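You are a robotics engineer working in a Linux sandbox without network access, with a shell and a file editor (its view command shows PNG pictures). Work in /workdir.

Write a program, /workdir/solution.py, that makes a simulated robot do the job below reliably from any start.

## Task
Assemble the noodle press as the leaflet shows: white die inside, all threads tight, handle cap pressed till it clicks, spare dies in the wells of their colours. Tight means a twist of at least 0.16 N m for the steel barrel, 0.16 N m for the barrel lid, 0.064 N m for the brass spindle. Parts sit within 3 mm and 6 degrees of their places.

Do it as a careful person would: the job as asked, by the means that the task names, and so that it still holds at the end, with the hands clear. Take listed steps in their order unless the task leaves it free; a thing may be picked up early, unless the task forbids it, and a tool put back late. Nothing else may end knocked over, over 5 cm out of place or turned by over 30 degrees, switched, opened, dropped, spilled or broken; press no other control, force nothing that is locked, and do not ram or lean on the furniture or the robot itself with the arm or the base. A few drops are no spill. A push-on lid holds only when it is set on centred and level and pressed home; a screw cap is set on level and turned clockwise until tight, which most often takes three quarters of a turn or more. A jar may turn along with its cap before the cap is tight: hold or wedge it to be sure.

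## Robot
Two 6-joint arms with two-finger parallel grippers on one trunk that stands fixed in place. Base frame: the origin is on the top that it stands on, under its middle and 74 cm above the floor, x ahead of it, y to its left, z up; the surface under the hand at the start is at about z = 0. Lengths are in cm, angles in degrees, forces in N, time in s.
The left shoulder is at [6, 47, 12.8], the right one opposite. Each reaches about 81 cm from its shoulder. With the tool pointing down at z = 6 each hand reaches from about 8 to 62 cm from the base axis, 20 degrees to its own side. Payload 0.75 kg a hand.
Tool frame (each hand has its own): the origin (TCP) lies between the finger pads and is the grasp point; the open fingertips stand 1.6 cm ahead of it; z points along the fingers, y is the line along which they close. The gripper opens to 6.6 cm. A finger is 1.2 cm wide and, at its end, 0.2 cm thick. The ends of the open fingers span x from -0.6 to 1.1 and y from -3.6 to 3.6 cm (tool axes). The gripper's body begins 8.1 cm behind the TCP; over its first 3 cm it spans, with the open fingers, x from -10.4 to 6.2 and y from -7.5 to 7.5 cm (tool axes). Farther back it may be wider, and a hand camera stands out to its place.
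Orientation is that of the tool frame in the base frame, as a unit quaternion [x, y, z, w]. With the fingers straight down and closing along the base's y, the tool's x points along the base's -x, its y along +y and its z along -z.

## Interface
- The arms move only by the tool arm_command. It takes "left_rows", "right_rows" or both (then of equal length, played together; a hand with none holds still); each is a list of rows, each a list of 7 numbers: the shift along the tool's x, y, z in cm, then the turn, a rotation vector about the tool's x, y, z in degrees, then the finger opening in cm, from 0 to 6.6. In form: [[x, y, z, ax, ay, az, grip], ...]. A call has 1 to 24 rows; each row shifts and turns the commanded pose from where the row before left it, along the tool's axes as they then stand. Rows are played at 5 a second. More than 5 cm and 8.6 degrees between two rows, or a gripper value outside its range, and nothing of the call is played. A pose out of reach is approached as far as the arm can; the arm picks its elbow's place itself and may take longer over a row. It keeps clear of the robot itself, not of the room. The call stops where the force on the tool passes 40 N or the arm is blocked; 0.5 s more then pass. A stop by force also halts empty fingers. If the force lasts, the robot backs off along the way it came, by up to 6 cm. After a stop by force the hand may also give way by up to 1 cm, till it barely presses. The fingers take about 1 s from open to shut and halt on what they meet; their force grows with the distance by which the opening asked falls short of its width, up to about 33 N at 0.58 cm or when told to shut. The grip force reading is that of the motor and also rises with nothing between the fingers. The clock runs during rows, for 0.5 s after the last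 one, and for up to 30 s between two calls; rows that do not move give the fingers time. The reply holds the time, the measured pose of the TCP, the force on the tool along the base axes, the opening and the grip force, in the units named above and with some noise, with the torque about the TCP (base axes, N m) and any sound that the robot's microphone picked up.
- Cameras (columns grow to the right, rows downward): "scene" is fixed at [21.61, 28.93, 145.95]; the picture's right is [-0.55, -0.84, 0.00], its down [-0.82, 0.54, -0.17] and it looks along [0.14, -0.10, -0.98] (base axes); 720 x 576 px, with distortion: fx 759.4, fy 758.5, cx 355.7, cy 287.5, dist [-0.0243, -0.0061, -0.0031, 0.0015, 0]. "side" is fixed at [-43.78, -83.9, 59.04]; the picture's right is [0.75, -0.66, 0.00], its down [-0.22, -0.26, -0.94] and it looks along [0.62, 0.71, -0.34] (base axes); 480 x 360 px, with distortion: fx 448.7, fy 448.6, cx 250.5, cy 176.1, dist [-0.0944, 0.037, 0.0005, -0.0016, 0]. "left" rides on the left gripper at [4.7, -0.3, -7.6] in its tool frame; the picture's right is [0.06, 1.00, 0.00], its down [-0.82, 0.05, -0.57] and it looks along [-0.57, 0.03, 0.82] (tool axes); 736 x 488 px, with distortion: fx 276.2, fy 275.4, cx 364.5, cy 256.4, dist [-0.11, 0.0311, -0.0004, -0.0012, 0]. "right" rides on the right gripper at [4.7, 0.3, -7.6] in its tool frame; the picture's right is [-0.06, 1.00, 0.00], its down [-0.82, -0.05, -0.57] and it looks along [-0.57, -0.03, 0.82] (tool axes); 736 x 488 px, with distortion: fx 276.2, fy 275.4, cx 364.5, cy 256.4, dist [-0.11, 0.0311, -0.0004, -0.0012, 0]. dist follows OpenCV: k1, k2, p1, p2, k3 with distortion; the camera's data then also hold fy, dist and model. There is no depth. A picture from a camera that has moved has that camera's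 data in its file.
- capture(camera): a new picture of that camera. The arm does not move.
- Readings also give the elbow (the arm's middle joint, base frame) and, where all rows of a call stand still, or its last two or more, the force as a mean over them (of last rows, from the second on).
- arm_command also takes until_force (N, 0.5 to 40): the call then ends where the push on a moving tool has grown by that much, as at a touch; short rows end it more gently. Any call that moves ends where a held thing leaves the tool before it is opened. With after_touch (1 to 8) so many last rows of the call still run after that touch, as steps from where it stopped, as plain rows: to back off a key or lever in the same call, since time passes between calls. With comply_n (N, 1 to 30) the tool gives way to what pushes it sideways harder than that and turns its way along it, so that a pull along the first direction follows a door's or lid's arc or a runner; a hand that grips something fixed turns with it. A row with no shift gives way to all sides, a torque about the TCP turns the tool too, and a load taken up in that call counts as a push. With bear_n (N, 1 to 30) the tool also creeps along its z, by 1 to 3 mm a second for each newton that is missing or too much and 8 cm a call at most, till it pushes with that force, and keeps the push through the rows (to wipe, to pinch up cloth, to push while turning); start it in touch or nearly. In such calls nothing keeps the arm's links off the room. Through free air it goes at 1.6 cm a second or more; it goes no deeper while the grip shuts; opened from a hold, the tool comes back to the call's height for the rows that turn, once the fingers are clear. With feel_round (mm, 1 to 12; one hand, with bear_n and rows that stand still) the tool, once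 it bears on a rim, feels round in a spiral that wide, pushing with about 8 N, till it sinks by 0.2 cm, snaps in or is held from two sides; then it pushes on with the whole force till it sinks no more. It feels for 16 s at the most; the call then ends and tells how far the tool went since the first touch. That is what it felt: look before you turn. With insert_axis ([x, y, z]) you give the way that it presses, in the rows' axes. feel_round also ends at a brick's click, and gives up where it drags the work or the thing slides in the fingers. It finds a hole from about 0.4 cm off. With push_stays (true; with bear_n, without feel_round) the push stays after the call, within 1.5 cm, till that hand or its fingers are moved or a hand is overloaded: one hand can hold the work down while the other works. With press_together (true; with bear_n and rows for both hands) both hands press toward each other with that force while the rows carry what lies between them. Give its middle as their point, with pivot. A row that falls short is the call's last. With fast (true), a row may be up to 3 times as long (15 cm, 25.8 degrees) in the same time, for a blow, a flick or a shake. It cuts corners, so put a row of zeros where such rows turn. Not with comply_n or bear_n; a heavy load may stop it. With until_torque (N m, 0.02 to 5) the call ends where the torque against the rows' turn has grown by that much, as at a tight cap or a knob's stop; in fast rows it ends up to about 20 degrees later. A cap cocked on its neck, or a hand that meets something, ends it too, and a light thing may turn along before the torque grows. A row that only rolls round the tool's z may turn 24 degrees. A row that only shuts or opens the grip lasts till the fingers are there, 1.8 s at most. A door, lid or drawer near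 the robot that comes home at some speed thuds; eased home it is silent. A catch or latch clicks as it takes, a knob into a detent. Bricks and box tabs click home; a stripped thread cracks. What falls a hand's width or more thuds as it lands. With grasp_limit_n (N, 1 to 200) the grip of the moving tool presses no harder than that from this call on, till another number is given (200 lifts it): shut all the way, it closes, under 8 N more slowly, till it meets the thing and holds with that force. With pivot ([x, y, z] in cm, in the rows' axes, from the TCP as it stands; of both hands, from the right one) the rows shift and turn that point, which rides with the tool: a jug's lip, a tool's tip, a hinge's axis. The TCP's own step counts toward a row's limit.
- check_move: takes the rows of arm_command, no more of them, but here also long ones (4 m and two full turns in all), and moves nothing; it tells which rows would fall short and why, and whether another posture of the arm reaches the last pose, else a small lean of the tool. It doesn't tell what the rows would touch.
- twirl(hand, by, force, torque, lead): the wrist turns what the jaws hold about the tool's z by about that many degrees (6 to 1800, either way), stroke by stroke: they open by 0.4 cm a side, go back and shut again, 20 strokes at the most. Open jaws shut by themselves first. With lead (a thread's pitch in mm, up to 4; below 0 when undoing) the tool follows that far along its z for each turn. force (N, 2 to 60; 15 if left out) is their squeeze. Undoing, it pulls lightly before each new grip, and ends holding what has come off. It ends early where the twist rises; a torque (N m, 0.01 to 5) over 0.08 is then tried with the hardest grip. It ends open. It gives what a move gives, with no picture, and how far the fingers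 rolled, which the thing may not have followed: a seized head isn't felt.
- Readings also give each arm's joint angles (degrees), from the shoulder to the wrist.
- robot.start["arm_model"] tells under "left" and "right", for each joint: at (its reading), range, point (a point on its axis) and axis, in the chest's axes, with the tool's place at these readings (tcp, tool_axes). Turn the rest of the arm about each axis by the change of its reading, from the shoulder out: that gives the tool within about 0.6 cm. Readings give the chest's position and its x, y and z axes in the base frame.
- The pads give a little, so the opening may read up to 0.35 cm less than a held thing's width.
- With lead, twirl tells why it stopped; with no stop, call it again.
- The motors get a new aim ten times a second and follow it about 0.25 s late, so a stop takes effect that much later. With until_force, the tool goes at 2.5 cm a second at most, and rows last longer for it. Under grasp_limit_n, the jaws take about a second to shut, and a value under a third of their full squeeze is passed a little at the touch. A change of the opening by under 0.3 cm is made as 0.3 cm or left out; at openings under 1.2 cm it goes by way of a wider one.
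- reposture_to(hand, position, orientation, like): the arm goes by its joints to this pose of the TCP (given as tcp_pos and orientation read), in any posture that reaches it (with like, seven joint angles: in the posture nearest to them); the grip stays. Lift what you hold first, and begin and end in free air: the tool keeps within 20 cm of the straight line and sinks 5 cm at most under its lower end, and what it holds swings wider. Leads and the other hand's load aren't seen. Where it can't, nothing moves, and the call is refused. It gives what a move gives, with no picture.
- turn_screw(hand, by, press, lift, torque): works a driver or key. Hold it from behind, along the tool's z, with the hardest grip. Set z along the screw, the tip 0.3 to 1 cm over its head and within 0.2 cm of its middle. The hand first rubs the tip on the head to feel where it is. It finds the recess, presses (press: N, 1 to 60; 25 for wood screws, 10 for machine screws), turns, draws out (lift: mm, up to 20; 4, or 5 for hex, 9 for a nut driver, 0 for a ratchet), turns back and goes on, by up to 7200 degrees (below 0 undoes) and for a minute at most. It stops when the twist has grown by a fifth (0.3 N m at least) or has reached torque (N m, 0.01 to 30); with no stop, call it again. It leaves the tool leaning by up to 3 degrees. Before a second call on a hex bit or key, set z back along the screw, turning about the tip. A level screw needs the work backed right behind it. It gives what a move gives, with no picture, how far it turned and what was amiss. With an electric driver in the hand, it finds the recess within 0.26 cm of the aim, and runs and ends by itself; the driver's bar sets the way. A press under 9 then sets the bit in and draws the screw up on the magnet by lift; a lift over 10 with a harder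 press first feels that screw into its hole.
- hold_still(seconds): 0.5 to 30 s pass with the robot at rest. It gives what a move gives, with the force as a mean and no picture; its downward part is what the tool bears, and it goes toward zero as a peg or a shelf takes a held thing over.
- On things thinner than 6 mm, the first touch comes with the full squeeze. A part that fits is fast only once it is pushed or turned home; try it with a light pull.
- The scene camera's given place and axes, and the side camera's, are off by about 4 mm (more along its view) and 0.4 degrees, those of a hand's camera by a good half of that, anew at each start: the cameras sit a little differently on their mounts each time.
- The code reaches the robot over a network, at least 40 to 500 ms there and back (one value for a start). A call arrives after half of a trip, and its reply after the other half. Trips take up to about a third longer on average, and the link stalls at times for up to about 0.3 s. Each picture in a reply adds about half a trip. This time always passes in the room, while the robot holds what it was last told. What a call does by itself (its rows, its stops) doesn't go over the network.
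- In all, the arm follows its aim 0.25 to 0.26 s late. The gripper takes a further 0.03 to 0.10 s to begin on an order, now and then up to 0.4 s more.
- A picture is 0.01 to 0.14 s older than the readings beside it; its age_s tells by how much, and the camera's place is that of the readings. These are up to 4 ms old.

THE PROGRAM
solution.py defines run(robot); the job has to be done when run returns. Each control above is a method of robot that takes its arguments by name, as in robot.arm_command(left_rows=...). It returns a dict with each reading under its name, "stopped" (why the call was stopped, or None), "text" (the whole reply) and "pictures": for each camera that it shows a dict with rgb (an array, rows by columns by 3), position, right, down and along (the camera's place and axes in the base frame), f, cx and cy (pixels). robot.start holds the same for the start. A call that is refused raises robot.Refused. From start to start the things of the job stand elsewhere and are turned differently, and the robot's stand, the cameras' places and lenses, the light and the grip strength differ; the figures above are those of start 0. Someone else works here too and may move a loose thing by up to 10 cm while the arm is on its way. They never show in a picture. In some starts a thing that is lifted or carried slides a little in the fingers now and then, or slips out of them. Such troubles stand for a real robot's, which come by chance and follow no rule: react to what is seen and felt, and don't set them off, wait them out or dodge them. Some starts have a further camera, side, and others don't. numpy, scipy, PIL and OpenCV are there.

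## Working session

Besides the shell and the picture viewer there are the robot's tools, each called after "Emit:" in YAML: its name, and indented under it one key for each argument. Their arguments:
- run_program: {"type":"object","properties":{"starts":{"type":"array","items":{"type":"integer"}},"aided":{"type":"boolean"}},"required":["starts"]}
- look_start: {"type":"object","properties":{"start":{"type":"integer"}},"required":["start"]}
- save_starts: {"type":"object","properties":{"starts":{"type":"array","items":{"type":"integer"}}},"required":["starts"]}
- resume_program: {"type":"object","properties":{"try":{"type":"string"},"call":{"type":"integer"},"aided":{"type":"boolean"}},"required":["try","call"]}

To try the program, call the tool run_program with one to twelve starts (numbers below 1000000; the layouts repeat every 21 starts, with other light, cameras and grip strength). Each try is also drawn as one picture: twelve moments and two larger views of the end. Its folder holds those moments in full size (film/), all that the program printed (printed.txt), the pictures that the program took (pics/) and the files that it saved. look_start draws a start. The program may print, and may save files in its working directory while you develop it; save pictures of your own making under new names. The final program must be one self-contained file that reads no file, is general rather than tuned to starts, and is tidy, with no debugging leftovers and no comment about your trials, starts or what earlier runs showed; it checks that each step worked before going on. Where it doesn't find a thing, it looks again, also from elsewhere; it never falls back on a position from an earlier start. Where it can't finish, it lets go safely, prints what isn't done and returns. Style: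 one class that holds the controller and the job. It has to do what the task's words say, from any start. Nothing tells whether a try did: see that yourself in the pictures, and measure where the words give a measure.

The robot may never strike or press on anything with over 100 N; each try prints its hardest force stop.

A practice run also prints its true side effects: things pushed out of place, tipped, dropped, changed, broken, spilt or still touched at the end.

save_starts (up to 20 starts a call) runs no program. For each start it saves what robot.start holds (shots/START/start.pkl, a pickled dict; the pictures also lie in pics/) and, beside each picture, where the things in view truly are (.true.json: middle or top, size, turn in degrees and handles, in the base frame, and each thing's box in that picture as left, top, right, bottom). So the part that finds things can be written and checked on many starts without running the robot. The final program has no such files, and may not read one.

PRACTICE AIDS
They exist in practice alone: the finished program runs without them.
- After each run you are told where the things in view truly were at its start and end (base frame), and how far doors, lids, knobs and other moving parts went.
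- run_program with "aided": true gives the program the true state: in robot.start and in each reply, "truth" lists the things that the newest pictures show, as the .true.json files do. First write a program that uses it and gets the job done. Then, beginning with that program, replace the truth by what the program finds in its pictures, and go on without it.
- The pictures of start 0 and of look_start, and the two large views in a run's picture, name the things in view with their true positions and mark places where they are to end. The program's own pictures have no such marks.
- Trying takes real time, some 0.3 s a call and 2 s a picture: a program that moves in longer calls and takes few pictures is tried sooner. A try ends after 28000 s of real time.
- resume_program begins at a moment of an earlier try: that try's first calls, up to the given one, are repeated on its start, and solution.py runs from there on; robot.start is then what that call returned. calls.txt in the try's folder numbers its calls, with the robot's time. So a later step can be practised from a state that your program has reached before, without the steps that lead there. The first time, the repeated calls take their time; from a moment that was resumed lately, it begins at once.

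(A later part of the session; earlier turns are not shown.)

```bash
cd /workdir && ls src dev runs && wc -l src/*.py && cat dev/x8.py
```

```text
dev:
__pycache__
an1.py
an2.py
arm.py
build.py
bundle.py
cal1.py
cal2.py
crop.py
fing1.py
fing2.py
fit_foot.py
fit_foot2.py
fit_foot3.py
fit_parts.py
hooks.py
kin.py
ld.py
mock.py
montage.py
off.py
parts0.py
rect.py
sf1.py
sf2.py
sf3.py
shapefit.py
show.py
t_cal.py
t_cal2.py
t_cal3.py
t_det.py
t_moves.py
t_plan.py
t_tips.py
truth.py
upgrade.py
vis.py
x1.py
x2.py
x3.py
x4.py
x5.py
x6.py
x7.py
x8.py

runs:
003_start0
004_start0
005_start1
005_start2
005_start3
006_start0
006_start4
007_start19
008_start0
009_start0
009_start1
009_start12
009_start7
010_start13
010_start5
010_start9
011_start9
012_start9
013_start9
014_start9
015_start9
016_start9
017_start9
018_start9
019_start9

src:
a_geometry.py
b_parts.py
c_vision.py
d_search.py
e_arm.py
f_grips.py
g_control.py
h_job.py
  281 src/a_geometry.py
   72 src/b_parts.py
  150 src/c_vision.py
  164 src/d_search.py
  101 src/e_arm.py
   64 src/f_grips.py
  375 src/g_control.py
  260 src/h_job.py
 1467 total
def run(robot):
    d = Dev(robot, '/workdir/runs/018_start9/ck_sp_on.pkl'); d.tag = 'job'; arm, R = d.arms; d.ncall = 728
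    try:
        d.adopt(R); d.adopt(arm, 0); arm.held = None
        part = d.part('spindle'); part.T = d.foot.T @ shift(z=14.1)
        d.screw(arm, part); d.save('s8')
        for k in range(2):
            tools = part.T @ symmetries('spindle') @ TWISTS['spindle'][3].T; q = inverse(arm, tools); j = np.abs(q[:, 5] - 60 + 120 * k).argmin()
            d.travel(arm, eased(arm, tools[j] @ shift(z=-4.5))); d.look(arm)
        part.T = (part.T @ symmetries('spindle'))[j]; d.close_on(arm, part, TWISTS['spindle'][3]); T = d.tool(arm)
        for a in [*np.arange(0, -26, -2.5), *np.arange(-25, 50, 2.5)]:
            d.slide(arm, shift(z=-0.2) @ about(part.T[:3, 3], rz(-a)) @ T, free=False); d.log('a', a, 'miss', arm.miss[5], arm.torque[2], d.tool(arm)[2, 3], arm.width)
            if arm.torque[2] > 0.55: break
        d.look(arm); d.truth('brass spindle'); d.truth('press bridge')
    except Exception: d.log(_tb.format_exc()); print('FAILED')
    finally:
        d.dump(); print('real %.0f robot %.0f calls %d' % (_time.time() - d.t0, d.now, d.ncall))
```

```bash
cd /workdir && cat src/g_control.py
```

```text
class Failure(Exception):
    """A step did not come out as it should."""


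class NoodlePress:
    """The controller of both arms, and the job."""

    def __init__(self, robot):
        self.robot = robot
        self.left, self.right = self.arms = [self.make_arm(side) for side in ('left', 'right')]
        self.foot = self.board = None
        self.things = []
        self.sights = []
        self.views = []
        self.room = []
        self.unseen = [fixture('unseen', prism(rectangle(10, 70, -40, 58), 0, 8.5))]

    # ------------------------------------------------------------ readings

    def make_arm(self, side):
        start = self.robot.start
        model = start['arm_model'][side]
        joints = np.array([*(model['point'][k] for k in (1, 3, 5)), model['tcp']])
        arm = Record(side=side, shoulder=np.round(joints[0] + start['chest position'], 1),
                     lengths=norm(np.diff(joints, axis=0)), offset=np.zeros(6), remount=np.zeros(6),
                     drag=np.zeros(6), bias=np.zeros(6), grip=OPEN, held=None, hold=None, parked=False)
        arm.root = shift(*arm.shoulder)
        arm.nominal = Record(root=arm.root, lengths=arm.lengths)
        self.read(arm, start)
        self.relax(arm)
        arm.lens = make_view(start['pictures'][side])
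        arm.mount = inv(arm.aim) @ arm.lens.T
        arm.base = fixture('base', lathe([(0, 0), (11, 0), (11, 2.5), (6.5, 4), (6.5, 16), (0, 16)],
                                         shift(*arm.shoulder[:2])))
        return arm

    @staticmethod
    def read(arm, reply):
        T = shift(*reply[arm.side + '_tcp_pos'])
        T[:3, :3] = Rotation.from_quat(reply[arm.side + '_orientation']).as_matrix()
        arm.q, arm.width = inverse(arm.nominal, T), reply[arm.side + '_width']
        arm.force, arm.torque = np.array(reply[arm.side + '_force']), np.array(reply[arm.side + '_torque'])

    @staticmethod
    def tool(arm):
        """The true pose of an arm's tool."""
        return forward(arm, arm.q + arm.offset)

    def call(self, arm, control, **arguments):
        reply = getattr(self.robot, control)(**arguments)
        for each in self.arms:
            self.read(each, reply)
        if arm.held:
            arm.held.T = self.tool(arm) @ arm.hold
        return reply

    # ------------------------------------------------------------ moving

    def send(self, arm, aims, **options):
        """Plays commanded poses, one a row; tells why the arm stopped, if it did."""
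        rows, T = [], arm.aim
        for aim in aims:
            step = step_of(inv(T) @ aim)
            count = int(max(norm(step[:3]) / 4.8, norm(step[3:]) / 8.3)) + 1
            for A in [between(T, aim, (k + 1) / count) for k in range(count)]:
                row = step_of(inv(T) @ A).round(2)      # the robot takes two decimals
                rows.append([*map(float, row), float(arm.grip)])
                T = T @ nudge(row)
        for k in range(0, len(rows), 24):
            reply = self.call(arm, 'arm_command', **{arm.side + '_rows': rows[k:k + 24]}, **options)
            if reply['stopped']:
                self.relax(arm)
                return reply['stopped']
        arm.aim = T
        return None

    @staticmethod
    def relax(arm):
        """After a stop, the arm is aimed at where it stands."""
        arm.aim = forward(arm.nominal, arm.q)

    def follow(self, arm, path, pace=2.6, rest=1, free=True, **options):
        """Runs along true joint angles at pace cm a row, leading each joint by its sag and friction.

        In free air, what the joints miss at the end corrects those two.
        """
        steps = step_of(inv(forward(arm, path[:-1])) @ forward(arm, path[1:]))
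        way = np.r_[0, np.cumsum(np.maximum(norm(steps[:, :3]), norm(steps[:, 3:]) / 2.8) + 1e-9)]
        count = int(way[-1] / pace) + 1
        shares = np.ones(count) if count < 3 else np.r_[0.5, np.ones(count - 1), 0.5, 0.15]
        marks = way[-1] * np.cumsum(shares) / shares.sum()
        aims, last, play = [], arm.q, np.zeros(6)
        for q in np.stack([np.interp(marks, way, angles) for angles in path.T], 1) - arm.offset:
            play, last = np.clip(play + (q - last) / 0.1, -1, 1), q
            aims.append(forward(arm.nominal, q + trail(arm, q, play)))
        stop = self.send(arm, aims + rest * aims[-1:] + [forward(arm.nominal, q + trail(arm, q, 0))], **options)
        arm.miss = q - arm.q
        if free and not stop:
            arm.bias += 0.35 * arm.miss
            arm.drag = np.clip(arm.drag + 0.25 * arm.miss * play, -0.6, 0.8)
        return stop

    def slide(self, arm, T, pace=1.0, **options):
        """Moves the tool straight to T."""
        return self.follow(arm, straight_line(arm, self.tool(arm), T), pace, **options)

    def settle(self, arm, T, within=0.05, tries=6):
        """Brings the tool to T in free air, closely in all but height."""
        for _ in range(tries):
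            now = self.tool(arm)
            miss = (T - now)[:3, 3]
            if norm(miss[:2]) < within and abs(miss[2]) < 0.4 and norm(step_of(inv(now) @ T)[3:]) < 0.7:
                return
            if self.slide(arm, shift(z=-miss[2]) @ T if abs(miss[2]) < 0.4 else T, rest=2):
                raise Failure('the arm was stopped')

    def set_grip(self, arm, width, **options):
        arm.grip = float(np.clip(width, 0, OPEN))
        self.send(arm, [arm.aim] * 2, **options)

    # ------------------------------------------------------------ keeping clear

    def obstacles(self, arm, *but, other_arm=True):
        other = self.other(arm)
        elbow, wrist, tool = links(other, other.q + other.offset)
        fore = lathe([(0, 0), (5, 0), (5, other.lengths[1]), (0, other.lengths[1])], wrist @ shift(z=-other.lengths[1]))
        hand = lathe([(0, -22), (11, -22), (11, -6), (5, 2), (0, 2)], tool)
        return [TABLE, POST, *self.room, *self.unseen, arm.base, other.base,
                *other_arm * [fixture('other arm', fore, hand)], *self.rest_of(arm.held, *but)]

    @staticmethod
    def clearance(arm, q, width, obstacles, load=None):
        """For each set of true joint angles, the room round hand, forearm and the points of a load."""
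        elbow, wrist, tool = links(arm, q)
        balls = hand_balls(width)
        if load is not None:
            balls = np.vstack([balls, np.c_[load, np.zeros(len(load))]])
        fore = np.linspace(elbow[:, :3, 3], wrist[:, :3, 3], 6, axis=1)
        points = np.concatenate([apply(tool, balls[:, :3]), fore], 1)
        return (gaps(obstacles, points, 7) - np.r_[balls[:, 3], np.full(6, 4.5)]).min(1)

    @staticmethod
    def raised(arm, T, height, reach):
        """T at that height, drawn in toward the shoulder till the wrist is within reach of it."""
        T = shift(z=max(height - T[2, 3], 0)) @ T
        way = T[:3, 3] - arm.lengths[2] * T[:3, 2] - arm.shoulder
        beyond = norm(way[:2]) - np.sqrt(max(reach ** 2 - way[2] ** 2, 400))
        return shift(*-max(beyond, 0) * unit(way[:2])) @ T

    def route(self, arm, goal):
        """The lowest way to goal that keeps clear, as true joint angles."""
        start, obstacles = self.tool(arm), self.obstacles(arm)
        load = apply(arm.hold, corners(arm.held)) if arm.held else None
        width = max(arm.width, arm.grip)
        ends = self.clearance(arm, inverse(arm, np.array([start, goal])), width, obstacles, load)
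        best = -np.inf, None
        for height, reach in [(0, 60), *product((6, 9, 12, 16, 20, 24, 28), (59.5, 52, 44))]:
            stops = inverse(arm, np.array([start, self.raised(arm, start, height, reach),
                                           self.raised(arm, goal, height, reach), goal]))
            path = np.vstack([joint_line(a, b) for a, b in zip(stops, stops[1:])])
            if height and not np.isfinite(strain(arm, forward(arm, stops[1:3]))).all():
                continue
            tips = forward(arm, path)[:, :3, 3]
            need = np.minimum(1.8, np.minimum(*(room - 0.15 + 0.3 * norm(tips - end)
                                                for room, end in zip(ends, tips[[0, -1]]))))
            spare = (self.clearance(arm, path, width, obstacles, load) - need).min()
            if spare >= 0:
                return path
            if spare > best[0]:
                best = spare, path
        if best[0] < -1:
            raise Failure('there is no clear way for the %s arm' % arm.side)
        return best[1]

    def travel(self, arm, goal):
        if not np.isfinite(strain(arm, goal)):
            raise Failure('a pose is out of reach of the %s arm' % arm.side)
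        if self.follow(arm, self.route(arm, goal)):
            raise Failure('the %s arm was stopped on its way' % arm.side)

    def park(self, arm):
        way = -np.sign(arm.shoulder[1]) * 14
        self.travel(arm, shift(*arm.shoulder[:2], 20) @ rz(way) @ shift(23) @ DOWN)
        arm.parked = True

    # ------------------------------------------------------------ looking

    @staticmethod
    def camera(arm, q):
        """The true pose of a hand's camera at the read joint angles q."""
        return forward(arm, q + arm.offset) @ arm.mount @ nudge(arm.remount)

    def look(self, arm):
        """A view from a hand's camera, with the fingers masked."""
        view = make_view(self.robot.capture(camera=arm.side)['pictures'][arm.side])
        view.q = arm.q = inverse(arm.nominal, view.T @ inv(arm.mount))
        view.T, view.arm = self.camera(arm, view.q), arm
        view.free = finger_mask(posed(view, arm.mount @ nudge(arm.remount)), arm.width)
        return view

    def outlooks(self, arm, target, distances, leans=(0, 15, 30, 45)):
        """Tool poses in reach and in free air whose camera has target in the open part of its picture."""
        turns = np.array([rz(a) @ ry(lean) @ rz(b) @ DOWN for lean in leans
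                          for a in range(0, 360, 30 if lean else 360) for b in range(0, 360, 30)])
        poses = np.vstack([shift(*target) @ turns @ shift(*-apply(arm.mount, d * unit(np.array([0, -0.42, 1]))))
                           for d in distances])
        poses = poses[strain(arm, poses) < 0.8]
        if len(poses):
            poses = poses[self.clearance(arm, inverse(arm, poses), OPEN, self.obstacles(arm)) > 2]
        return poses

    def find_foot_and_board(self):
        """In the scene, the foot is the largest blue patch, with its wells to one side; the board is the wood round it."""
        view = make_view(self.robot.capture(camera='scene')['pictures']['scene'])
        grid = block((5, -50, 2), (75, 60, 2), CELL).reshape(351, 551, 3)
        red, green, blue = sample(view.image, pixels(view, grid)).transpose(2, 0, 1)
        is_blue = (blue > 1.3 * red + 4) & (blue > green)
        plate, wood = (largest_patch(mask) for mask in (is_blue, (red > 1.15 * green) & (green > 1.2 * blue)))
        wells = cv2.erode(np.uint8(plate & ~is_blue), np.ones((7, 7))) > 0
        if plate.sum() * CELL ** 2 < 220 or wood.sum() * CELL ** 2 < 1800 or not wells.any():
            return
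        middle_of_plate = grid[plate].mean(0)
        foot = shift(*middle_of_plate[:2], 1.2) @ rz(heading(middle_of_plate - grid[wells].mean(0))) @ shift(2.9)
        place, size, yaw = cv2.minAreaRect(np.float32(grid[wood][:, :2]))
        board = shift(*place) @ rz(wrap(yaw + 90 * (size[0] > size[1]), 180))
        self.foot, self.board = thing('foot', foot), thing('board', board)
        for t in (self.foot, self.board):
            t.T = fit([t], [view], t.T, [2, 2, 1e-3, 1e-3, 1e-3, 10], blurs=(6, 4, 2.5, 1.5, 1)).motion @ t.T

    def sight_foot(self, arm):
        """Looks at the foot and adds what that tells about the arm to the calibration."""
        view = self.look(arm)
        if sum(s.arm is arm for s in self.sights) < 3:
            aim_view(view, [self.foot], 70)
        found = fit([self.foot], [view], view.T, [1.5, 1.5, 1.5, 4, 4, 4], blurs=(8, 5, 3, 2, 1.2, 0.8, 0.6))
        if found.score > 0.55 and found.count > 120:
            doubt = inv(found.information) + np.diag([0.03, 0.03, 0.03, 0.08, 0.08, 0.08]) ** 2
            self.sights.append(Record(arm=arm, view=view, q=view.q, weight=np.linalg.cholesky(inv(doubt)).T,
                                      seen=inv(view.T) @ found.motion @ self.foot.T))
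            self.calibrate()

    def calibrate(self):
        """Fits the joints' offsets, the cameras' mounts, the arms' bases and the foot's place to the sights of it."""
        spread = np.r_[2, 2, 5, np.tile(np.ravel(DOUBTS), 2)]

        def misfit(x):
            values = x * spread
            self.foot.T = self.rough_foot @ shift(*values[:2]) @ rz(values[2])
            for arm, (offset, remount, root) in zip(self.arms, values[3:].reshape(2, 3, 6)):
                arm.offset, arm.remount, arm.root = offset, remount, arm.nominal.root @ nudge(root)
            steps = step_of(np.array([inv(self.camera(s.arm, s.q)) @ self.foot.T @ inv(s.seen) for s in self.sights]))
            return np.r_[x, np.ravel([s.weight @ step for s, step in zip(self.sights, steps)])]
        self.fitted = least_squares(misfit, self.fitted, loss='soft_l1', f_scale=3, max_nfev=12).x
        misfit(self.fitted)

    def learn_arm(self, arm, wanted=9):
        """Looks at the foot from postures as unlike as they can be."""
        poses = self.outlooks(arm, apply(self.foot.T, [-3, 0, PLATE]), (21, 27))
        q = inverse(arm, poses) * [1.5, 1.5, 1, 1, 1, 0.4]
        distance = norm(q - q[strain(arm, poses).argmin()])
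        chosen = [distance.argmin()]
        while len(chosen) < min(wanted + 4, len(poses)):
            chosen.append(distance.argmax())
            distance = np.minimum(distance, norm(q - q[chosen[-1]]))
        order, rest = chosen[:1], chosen[1:wanted]
        while rest:
            order.append(min(rest, key=lambda k: norm(q[k] - q[order[-1]])))
            rest.remove(order[-1])
        for k in order + chosen[wanted:]:
            self.travel(arm, poses[k])
            self.sight_foot(arm)
            if sum(s.arm is arm for s in self.sights) >= wanted:
                return
        if sum(s.arm is arm for s in self.sights) < 5:
            raise Failure('the %s camera does not make out the foot' % arm.side)

    def survey(self, arm, points, views, times=3, most=12, distances=(27,)):
        """Adds views from this hand till each of the points that it can see has been seen so many times."""
        targets = points[np.unique((points[:, :2] / 11).round(), axis=0, return_index=True)[1]]
        poses = np.vstack([self.outlooks(arm, target, distances, (0, 20, 35))[::3] for target in targets])
        if not len(poses):
            return
        lens = posed(arm.lens, arm.mount)
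        lens.free = finger_mask(lens, OPEN)
        seen = np.array([worth(posed(lens, T @ arm.mount), points) for T in poses])
        need = times - sum((worth(view, points) for view in views), np.zeros(len(points)))
        q, chosen = inverse(arm, poses) * [1.5, 1.5, 1, 0.7, 0.7, 0.5], []
        while len(chosen) < most:
            gain = seen @ np.maximum(need, 0)
            for k in chosen:
                gain *= np.minimum(norm(poses[:, :3, 3] - poses[k, :3, 3]) / 8, 1)
            if gain.max() < 0.03 * len(points):
                break
            chosen.append(gain.argmax())
            need = need - seen[chosen[-1]]
        here = arm.q * [1.5, 1.5, 1, 0.7, 0.7, 0.5]
        while chosen:
            k = min(chosen, key=lambda k: norm(q[k] - here))
            chosen.remove(k)
            here = q[k]
            self.travel(arm, poses[k])
            views.append(self.look(arm))

    def ground(self, low=(12, -38), high=(64, 55)):
        """Points all over the free table and board between two corners."""
        points = block((*low, 1.2), (*high, 1.2), 3.5)
        return points[gaps([POST, *self.room, self.left.base, self.right.base], points) > 1]

    def search(self, parts, views, low=(9, -41), high=(67, 58), turns=None):
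        """Finds the parts in the views, each where it fits best; one that isn't found has no pose."""
        for part in parts:
            part.T = None
        views = [without(view, [self.foot, self.board]) for view in views]
        volume = edge_volume(views, low, high, 9)
        free = gaps(self.room, volume.grid + [0, 0, 0.3], 1) > 0
        off_board = gaps([posed(self.board, shift(z=-30) @ self.board.T @ np.diag([1, 1, 50, 1]))], volume.grid)
        levels = [(0, free & (off_board > -2)), (1.2, off_board < 2)]
        explained = [self.foot, self.board]
        for part in parts:
            known = [t for t in self.things if t.T is not None]
            for t in known:
                if not any(t is e for e in explained):
                    explain(volume, t)
                    explained.append(t)
            part.score = 0.42
            tried = turns or stances(part.kind, heading(self.board.T[:, 0]))
            sunk = [(0.2, off_board < 0), (1.2, off_board < 0)]
            for poses in candidates(volume, part.kind, tried, sunk if part.kind == 'holder' else levels, 7):
                if has_tint(posed(part, poses[0]), best_views(views, centre(posed(part, poses[0]))), known):
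                    score, T = locate(part, poses, views, known)
                    if score > part.score and self.lies_well(posed(part, T), known):
                        part.score, part.T = score, T
                if part.score > 0.68:
                    break

    def lies_well(self, part, known):
        """Whether a part at its pose rests on something, and is not sunk into anything."""
        if part.kind == 'holder':
            return tilt(part.T) < 8 and gaps([t for t in known if t is not self.board], centre(part) + [[0, 0, 0.9]]) > 0.8
        return -0.55 < gaps([TABLE, *known], apply(part.T, corners(part))).min() < 0.55

    def get_bearings(self):
        """Calibrates both arms on the foot, and finds the board and all that lies about."""
        for arm in self.arms:
            self.park(arm)
        for _ in range(3):
            if not self.foot:
                self.find_foot_and_board()
        if not self.foot:
            raise Failure('the foot and its board are not in view')
        self.rough_foot, self.fitted = self.foot.T, np.zeros(39)
        self.room = surroundings(self.board.T)
        self.things += [self.foot, self.board]
        for arm in self.arms:
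            self.use(arm)
            self.learn_arm(arm)
            self.views += [s.view for s in self.sights if s.arm is arm]
            points = self.ground()
            self.survey(arm, points[(points[:, 1] > self.foot.T[1, 3] - 5) == (arm is self.left)], self.views)
            self.park(arm)
        for view in self.views:
            view.T = self.camera(view.arm, view.q)
        self.take_stock()

    def take_stock(self):
        T = shift(*(self.foot.T - self.rough_foot)[:2, 3]) @ self.board.T
        self.board.T = fit([posed(self.board, T)], self.views, T, [1, 1, 1e-3, 1e-3, 1e-3, 2], [self.foot],
                           (10, 6, 4, 2, 1)).motion @ T
        self.room = surroundings(self.board.T)
        self.parts = [thing(kind, tint=tint) for kind, tint in PARTS]
        self.things += self.parts
        self.search(self.parts, self.views)
        self.unseen = []
```

```bash
cd /workdir && cat src/h_job.py && cat dev/hooks.py
```

```text
    # ------------------------------------------------------------ planning

    def other(self, arm):
        return self.right if arm is self.left else self.left

    def offers(self, arm, part, T, above=0.0, also=()):
        """For each grip on a part at the pose T, the least cost and the pose of the part that gives it."""
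        poses = T @ symmetries(part.kind)
        obstacles = [*self.obstacles(arm, part, other_arm=False), *also]
        costs, chosen = [], []
        for grip in GRIPS[part.kind]:
            tools = poses @ grip.T
            cost = strain(arm, tools) + strain(arm, shift(z=above) @ tools) + (tilt(tools @ DOWN) / 60) ** 2
            if above > 1 and part.kind in TWISTS:
                cost += strain(arm, poses @ rz(-40) @ grip.T) / 4
            tried = [k for k in np.argsort(cost) if cost[k] < 4 and tools[k, 2, 2] < 0.1]
            room = np.full(len(cost), -1.0)
            if tried:
                q = inverse(arm, np.vstack([tools[tried], tools[tried] @ shift(z=-3)]))
                room[tried] = self.clearance(arm, q, opening(grip), obstacles).reshape(2, -1).min(0)
            cost = np.where(room > 0.03, cost + 0.6 * np.maximum(1 - room / 0.6, 0) ** 2, np.inf)
            costs.append(cost.min() + grip.cost / 2)
            chosen.append(poses[cost.argmin()])
        return np.array(costs), chosen

    def direct(self, part, start, goal, above, arms):
        """The cheapest way for one of the arms to carry a part from start to goal in one grip."""
        best = Record(cost=np.inf)
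        for arm in arms:
            places, ends = self.offers(arm, part, goal, above)
            if np.isfinite(places).any():
                picks, starts = self.offers(arm, part, start)
                k = (picks + places).argmin()
                if picks[k] + places[k] < best.cost:
                    best = Record(cost=picks[k] + places[k], arm=arm, grip=GRIPS[part.kind][k], start=starts[k], goal=ends[k])
        return best

    def free_spots(self, part):
        """Level places with room for a part, and how much room each has."""
        radius = norm((corners(part) - [0, 0, middle(part.kind)])[:, :2]).max()
        spots = block((8, -26, 0), (50, 42, 0), 2)
        inside = -np.max(np.abs(apply(inv(self.board.T), spots)[:, :2]) - [17, 37], 1)
        spots[:, 2] = np.where(inside > 0, 1.2, 0)
        others = [t for t in self.obstacles(self.left, part, self.board, other_arm=False) if t is not TABLE]
        room = np.min([gaps(others, spots + [0, 0, z], 12) for z in (0.5, 3)], 0) - radius
        good = (room > 1.2) & (np.abs(inside) > radius + 0.5)
        return spots[good], room[good]

    def relay(self, part, goal, above):
        """The cheapest way to set a part down where it can be taken to the goal in one grip."""
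        picks = {arm.side: self.offers(arm, part, part.T) for arm in self.arms}
        places = {arm.side: self.offers(arm, part, goal, above)[0] for arm in self.arms}
        best = Record(cost=np.inf)
        spots, room = self.free_spots(part)
        for first, second in product(self.arms, self.arms):
            (pick, starts), place = picks[first.side], places[second.side]
            if pick.min() + place.min() >= best.cost:
                continue
            far = np.max([norm(spots[:, :2] - arm.shoulder[:2]) for arm in (first, second)], 0)
            rank = np.abs(far - 40) / 6 + norm(spots - part.T[:3, 3]) / 60 - np.minimum(room, 5) / 2
            for _ in range(min(6, len(spots))):
                spot = spots[rank.argmin()]
                rank[norm(spots - spot) < 4] += 10
                for R in lies(part.kind):
                    T = shift(*spot[:2]) @ resting(thing(part.kind, R @ shift(z=-middle(part.kind))), spot[2])
                    drops, ends = self.offers(first, part, T, 1)
                    k = (pick + drops).argmin()
                    if pick[k] + drops[k] + place.min() < best.cost:
                        cost = pick[k] + drops[k] + (self.offers(second, part, T)[0] + place).min()
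                        if cost < best.cost:
                            best = Record(cost=cost, arm=first, grip=GRIPS[part.kind][k], start=starts[k], goal=ends[k])
        return best

    # ------------------------------------------------------------ handling

    def use(self, arm):
        if not self.other(arm).parked:
            self.park(self.other(arm))
        arm.parked = False

    def rest_of(self, *but):
        return [t for t in self.things if t.T is not None and not any(t is b for b in but)]

    def refit(self, part, views, spread=(0.5, 0.5, 0.1, 2, 2, 5)):
        """Fits a part, near where it is thought to be, to the views."""
        return fit([part], views, shift(*centre(part)), spread, self.rest_of(part), (7, 4, 2.5, 1.5, 1, 0.7))

    def move(self, arm, T, **options):
        stop = self.slide(arm, T, **options)
        if stop:
            raise Failure('the %s arm was stopped: %s' % (arm.side, stop))

    def close_on(self, arm, part, grip):
        """Goes in from the pose in front of a grip, and shuts the fingers on the part."""
        tool = part.T @ grip.T
        self.move(arm, tool @ shift(z=-2))
        self.settle(arm, tool @ shift(z=-2), 0.1)
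        self.move(arm, tool, pace=0.6, free=False)
        self.set_grip(arm, 0)
        error = step_of(inv(tool) @ self.tool(arm))
        self.note('grip', part.name, arm.width - grip.width, error)
        if not -0.45 < arm.width - grip.width < 0.35:
            raise Failure('the fingers did not close on the %s' % part.name)
        return inv(grip.T @ nudge(error * [1, 0, 1, 0, 1, 1]))

    def take(self, plan, part):
        """Looks at a part from close by, grasps it and lifts it."""
        arm, grip = plan.arm, plan.grip
        self.use(arm)
        part.T, arm.grip = plan.start, opening(grip)
        self.travel(arm, eased(arm, part.T @ grip.T @ shift(z=-5)))
        found = self.refit(part, [self.look(arm)])
        self.note('take', part.name, arm.side, 'lean', tilt(part.T @ grip.T @ DOWN), found.score, found.count, found.step)
        if found.score < 0.4:
            raise Failure('the %s is not where it was' % part.name)
        part.T = found.motion @ part.T
        arm.hold, arm.held = self.close_on(arm, part, grip), part
        self.move(arm, eased(arm, shift(z=3) @ self.tool(arm)))

    def sight_load(self, arm):
        """Corrects where the load sits in the hand."""
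        view, part = self.look(arm), arm.held
        part.T = self.tool(arm) @ arm.hold
        starts = [(0, 0, 0), (0.35, 0, 0), (-0.35, 0, 0), (0, 0.35, 0), (0, -0.35, 0), (0, 0, 8), (0, 0, -8)]
        fits = [fit([part], [view], self.tool(arm) @ shift(z=1), [0.2, 0.05, 0.15, 1, 4, 1.5], (), (4, 2.5, 1.5, 1, 0.7, 0.6),
                    (x, 0, z, 0, pitch, 0)) for x, z, pitch in starts]
        found = max(fits, key=lambda f: f.score - 0.1 * norm(f.step[:3]) - 0.005 * norm(f.step[3:]))
        self.note('load', found.score, found.count, found.step)
        part.T = found.motion @ part.T
        arm.hold = inv(self.tool(arm)) @ part.T

    def hover(self, arm, goal, height):
        """Brings the load that high over its goal, and corrects by sight."""
        self.travel(arm, shift(z=height + 0.8) @ goal @ inv(arm.hold))
        self.sight_load(arm)
        tool = shift(z=height) @ goal @ inv(arm.hold)
        self.move(arm, tool, pace=0.5)
        self.settle(arm, tool)
        self.note('over', step_of(inv(goal) @ arm.held.T), 'lean', tilt(tool @ DOWN))

    def sink(self, arm, goal, deepest=-0.7):
        """Lowers the load toward its goal till it rests on something; tells how much higher it stays."""
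        aimed = height = arm.held.T[2, 3] - goal[2, 3]
        while aimed > deepest:
            aimed, before = max(aimed - 0.3, deepest), height
            self.move(arm, shift(z=aimed) @ goal @ inv(arm.hold), pace=0.2, free=False)
            height = arm.held.T[2, 3] - goal[2, 3]
            self.note('sink', aimed, step_of(inv(goal) @ arm.held.T), arm.force)
            if height > aimed + 0.35 and height > before - 0.12:
                break
        return height

    def wiggle(self, arm, goal, height):
        """Rubs the load round on what it rests on, lightly, so that it may find its way in."""
        shares = np.sin(np.linspace(0, np.pi, 40))
        poses = [shift(z=height - 0.4) @ goal @ shift(*apply(rz(28 * k), [0.22 * share, 0, 0]))
                 @ rz(8 * share * np.sin(k / 3) * (arm.held.kind == 'handle')) for k, share in enumerate(shares)]
        if self.follow(arm, inverse(arm, np.array(poses) @ inv(arm.hold)), pace=0.12, free=False):
            raise Failure('the %s arm was stopped' % arm.side)

    def push(self, arm, point, force):
        """Bears straight down on a point of the hand or its load for a moment; tells what was heard."""
        q = arm.q + arm.offset
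        lever = (apply(forward(arm, q + 0.1 * np.eye(6)), apply(inv(forward(arm, q)), point)) - point)[:, 2] / 0.1
        give = -force * lever / STIFFNESS
        play = np.clip(give / 0.1, -1, 1)
        return self.send(arm, [forward(arm.nominal, arm.q + trail(arm, arm.q, play) + share * give)
                               for share in (0.2, 0.4, 0.6, 0.8, 1, 1, 1)])

    def let_go(self, arm, width):
        self.move(arm, self.tool(arm), free=False)
        arm.held = None
        self.set_grip(arm, width)
        self.move(arm, eased(arm, self.tool(arm) @ shift(z=-4.5)))

    # ------------------------------------------------------------ threads

    def swing(self, arm, part, tools, width):
        """For each of the tool poses, how far it can be turned clockwise about an upright part's axis."""
        poses = about(part.T[:3, 3], rz(-np.arange(0, 310, 10)))[None] @ tools[:, None]
        q = inverse(arm, poses)
        good = np.isfinite(strain(arm, poses))
        good[:, 1:] &= np.abs(np.diff(q, axis=1)).max(2) < 30
        good = np.cumprod(good, 1) > 0
        if good.any():
            good[good] = self.clearance(arm, q[good], width, self.obstacles(arm, part)) > 0
        return 10 * (np.cumprod(good, 1).sum(1) - 1)

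    def stroke(self, arm, part):
        """Turns a part that the fingers hold as far as the arm can, or till it is tight.

        Tells the angle and whether the part is tight.
        """
        (lead, torque), start = THREADS[part.kind], self.tool(arm)
        span = self.swing(arm, part, start[None], arm.width)[0]
        self.note('stroke', span, 'lean', tilt(start @ DOWN), arm.q)

        def turn_to(goal, **options):
            angles = np.linspace(angle, goal, int(abs(goal - angle) / 3) + 2)
            poses = np.array([shift(z=-0.2 - lead * a / 360) @ about(part.T[:3, 3], rz(-a)) @ start for a in angles])
            stop = self.follow(arm, inverse(arm, poses), pace=1.5, free=False, **options)
            if stop and 'torque' not in stop:
                raise Failure('the %s arm was stopped: %s' % (arm.side, stop))
            turned = goal + wrap(heading(start[:, 1]) - heading(self.tool(arm)[:, 1]) - goal, 360)
            self.note('tw', goal, turned, 'miss', arm.miss[5], 'z', self.tool(arm)[2, 3], arm.torque, arm.width)
            return turned if stop else goal, bool(stop)

        angle, careful, tight = 0, 0, False
        while angle < span and not tight:
            if careful:
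                angle, careful = turn_to(angle + 2.5)[0], careful - 1
            else:
                angle, stopped = turn_to(min(angle + 85, span), until_torque=0.35 * torque)
                careful = 4 * stopped
            if arm.torque[2] > 0.4 * torque:
                careful = 4
            tight = arm.torque[2] >= torque
        if careful:
            turn_to(angle - 6)
        part.T = shift(z=-lead * angle / 360) @ part.T
        return angle, tight

    def screw(self, arm, part):
        """Turns a part that has been set on its thread, stroke by stroke, till it is tight."""
        arm.held, total = None, 0
        grips = TWISTS[part.kind]
        while total < 2400:
            angle, tight = self.stroke(arm, part)
            total += angle
            self.let_go(arm, opening(grips[0]))
            self.look(arm); self.truth(part.name)
            if tight:
                self.note('tight', total)
                return
            poses = part.T @ symmetries(part.kind)
            tools = np.vstack([poses @ grip.T for grip in grips])
            k = (self.swing(arm, part, tools, arm.grip) - 2 * tilt(tools @ DOWN)).argmax()
            part.T = poses[k % len(poses)]
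            self.travel(arm, eased(arm, tools[k] @ shift(z=-4.5)))
            self.close_on(arm, part, grips[k // len(poses)])
        raise Failure('the %s does not get tight' % part.name)

    # ------------------------------------------------------------ the job

    def steps(self):
        """The parts in the leaflet's order, each with its place on the foot and how deep it goes in."""
        named = {p.name: p for p in self.parts}
        pillars = [p for p in self.parts if p.kind == 'pillar']
        return [(named['bowl'], shift(z=PLATE), 0.5),
                (pillars[0], shift(0, -SPAN, 1.47), 1.2), (pillars[1], shift(0, SPAN, 1.47), 1.2),
                (named['bridge'], shift(z=7.17) @ rz(90), 1.2),
                (named['white die'], shift(z=8.22), 0.75),
                (named['barrel'], shift(z=8.24), 1.6),
                (named['piston'], shift(z=10.8), 3.3),
                (named['lid'], shift(z=13.23), 0.9),
                (named['spindle'], shift(z=14), 1.6),
                (named['handle'], shift(z=17.8) @ rz(90), 2.1),
                (named['cap'], shift(z=19), 0.9),
                *((named[tint + ' die'], shift(*xy, 1.44), 0.45) for tint, xy in WELLS.items())]


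# ======== development hooks (not part of the final program)
import os as _os, pickle as _pickle, time as _time, types as _types, traceback as _tb
np.set_printoptions(linewidth=200, suppress=True, precision=2)
def _plain(a): return Record(**{k: v for k, v in vars(a).items() if k not in ('base', 'held', 'lens')})
class _Out(_pickle.Pickler):
    def persistent_id(self, o):
        if isinstance(o, _types.FunctionType) and globals().get(o.__name__) is o: return ('f', o.__name__)
        for k, v in SHAPES.items():
            if o is v: return ('s', k)
        if isinstance(o, np.ndarray) and o.ndim == 3 and o.shape[0] > 400 and o.shape[2] == 3: return ('i', cv2.imencode('.jpg', np.clip(o, 0, 255).astype(np.uint8), [cv2.IMWRITE_JPEG_QUALITY, 97])[1].tobytes())
        if isinstance(o, np.ndarray) and o.shape == (488, 736): return ('m', cv2.imencode('.png', o)[1].tobytes())
class _In(_pickle.Unpickler):
    def persistent_load(self, p):
        if p[0] == 'i': return cv2.imdecode(np.frombuffer(p[1], np.uint8), 1).astype(np.float32)
        if p[0] == 'm': return cv2.imdecode(np.frombuffer(p[1], np.uint8), 0)
        return globals()[p[1]] if p[0] == 'f' else SHAPES[p[1]]
class _Counting:
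    def __init__(self, robot, d): self._r, self._d, self.start, self.Refused = robot, d, robot.start, getattr(robot, 'Refused', Exception)
    def __getattr__(self, name):
        def f(**kw):
            d = self._d; r = getattr(self._r, name)(**kw); d.ncall += 1; d.now = r.get('time', d.now); d.reply = r
            extra = {k: v for k, v in kw.items() if 'rows' not in k}
            text = ' '.join(l for l in r['text'].split('\n') if not l.startswith(('left', 'right', 'chest', 'time')))
            if name != 'capture' and (r['stopped'] or text.strip() not in ('', 'ok')): d.log(name, r['stopped'], '|', text, {k: r[k] for k in r if 'sound' in k or 'heard' in k} or '')
            return r
        return f
class Dev(NoodlePress):
    SKIP = ('robot', 'logf', 'moves', 'reply', 't0')
    def __init__(self, robot, restore=None, log=True):
        self.moves = []; self.nview = 0; self.ncall = 0; self.tag = ''; self.now = 0; self.t0 = _time.time(); self.logf = None
        if log:
            _os.makedirs('obs', exist_ok=True); self.logf = open('log.txt', 'w')
        if restore:
            self.__dict__.update(_In(open(restore, 'rb')).load()); self.robot = robot and _Counting(robot, self)
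            for arm in self.arms: arm.drag = getattr(arm, 'drag', np.zeros(6))
            if robot:
                for arm in self.arms: self.read(arm, robot.start)
        else: super().__init__(_Counting(robot, self))
    def log(self, *a):
        print('[%d %.0fs]' % (self.ncall, self.now), *['%.2f' % x if isinstance(x, (float, np.floating)) else x for x in a], file=self.logf, flush=True)
    note = log
    def save(self, name, views=False):
        state = {k: v for k, v in vars(self).items() if k not in self.SKIP}
        if not views: state.update(views=[], sights=[Record(**{**vars(s), 'view': None}) for s in self.sights])
        _Out(open('ck_%s.pkl' % name, 'wb')).dump(state); self.log('CHECKPOINT', name)
    def follow(self, arm, path, *a, **kw):
        stop = super().follow(arm, path, *a, **kw)
        self.moves.append(dict(side=arm.side, call=self.ncall, goal=path[-1] - arm.offset, start=path[0] - arm.offset, q=arm.q, aim=inverse(arm.nominal, arm.aim), drag=arm.drag.copy(), bias=arm.bias.copy(), stop=stop, kw=kw, force=arm.force, held=arm.held and arm.held.name))
        return stop
    def look(self, arm):
        v = super().look(arm)
        pic = dict(self.reply['pictures'][arm.side]); pic['rgb'] = cv2.imencode('.png', pic['rgb'])[1]
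        _pickle.dump(dict(pic=pic, side=arm.side, T=v.T, q=v.q, width=arm.width, tool=self.tool(arm), tag=self.tag, call=self.ncall, held=arm.held and arm.held.name, hold=arm.hold,
                          free=cv2.imencode('.png', v.free)[1], things=[(t.name, t.kind, t.T) for t in self.things], truth=self.reply.get('truth')), open('obs/%03d.pkl' % self.nview, 'wb'))
        if self.tag: self.log('view', self.nview)
        v.number = self.nview; self.nview += 1
        return v
    def dump(self):
        _pickle.dump(dict(moves=self.moves, arms=[_plain(a) for a in self.arms], foot=self.foot and self.foot.T,
                          sights=[(s.arm.side, s.q, s.weight, s.seen) for s in self.sights]), open('obs/end.pkl', 'wb'))
    def part(self, name, k=0): return [p for p in self.parts if p.name == name][k]
    def truth(self, name):
        for t in (self.reply.get('truth') or {}).get('things', []) if isinstance(self.reply.get('truth'), dict) else (self.reply.get('truth') or []):
            if name.split()[-1] in t['name'] and name.split()[0] in t['name']: self.log('truth', t['name'], t['centre'], t['yaw'], t['tilt'])
    def feel(self, arm, most, step=0.25):
        T0 = self.tool(arm)
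        for k in range(1, int(most / step) + 1):
            T = shift(z=-k * step) @ T0; self.slide(arm, T, rest=1, free=False); lag = (self.tool(arm) - T)[2, 3]
            if lag > 0.2: break
        self.log('felt', k, lag, step_of(inv(self.foot.T) @ (arm.held.T if arm.held else self.tool(arm))), arm.force, arm.width)
    def adopt(self, arm, grip=None):
        T = arm.aim = forward(arm.nominal, arm.q + trail(arm, arm.q, 0) - arm.bias); arm.bias[:] = 0; arm.drag[:] = 0
        if grip is not None: arm.grip = grip
        self.call(arm, 'reposture_to', hand=arm.side, position=list(T[:3, 3]), orientation=list(Rotation.from_matrix(T[:3, :3]).as_quat()), like=[float(x) for x in getattr(self, 'reply', self.robot.start)[arm.side + '_joint angles']])
```

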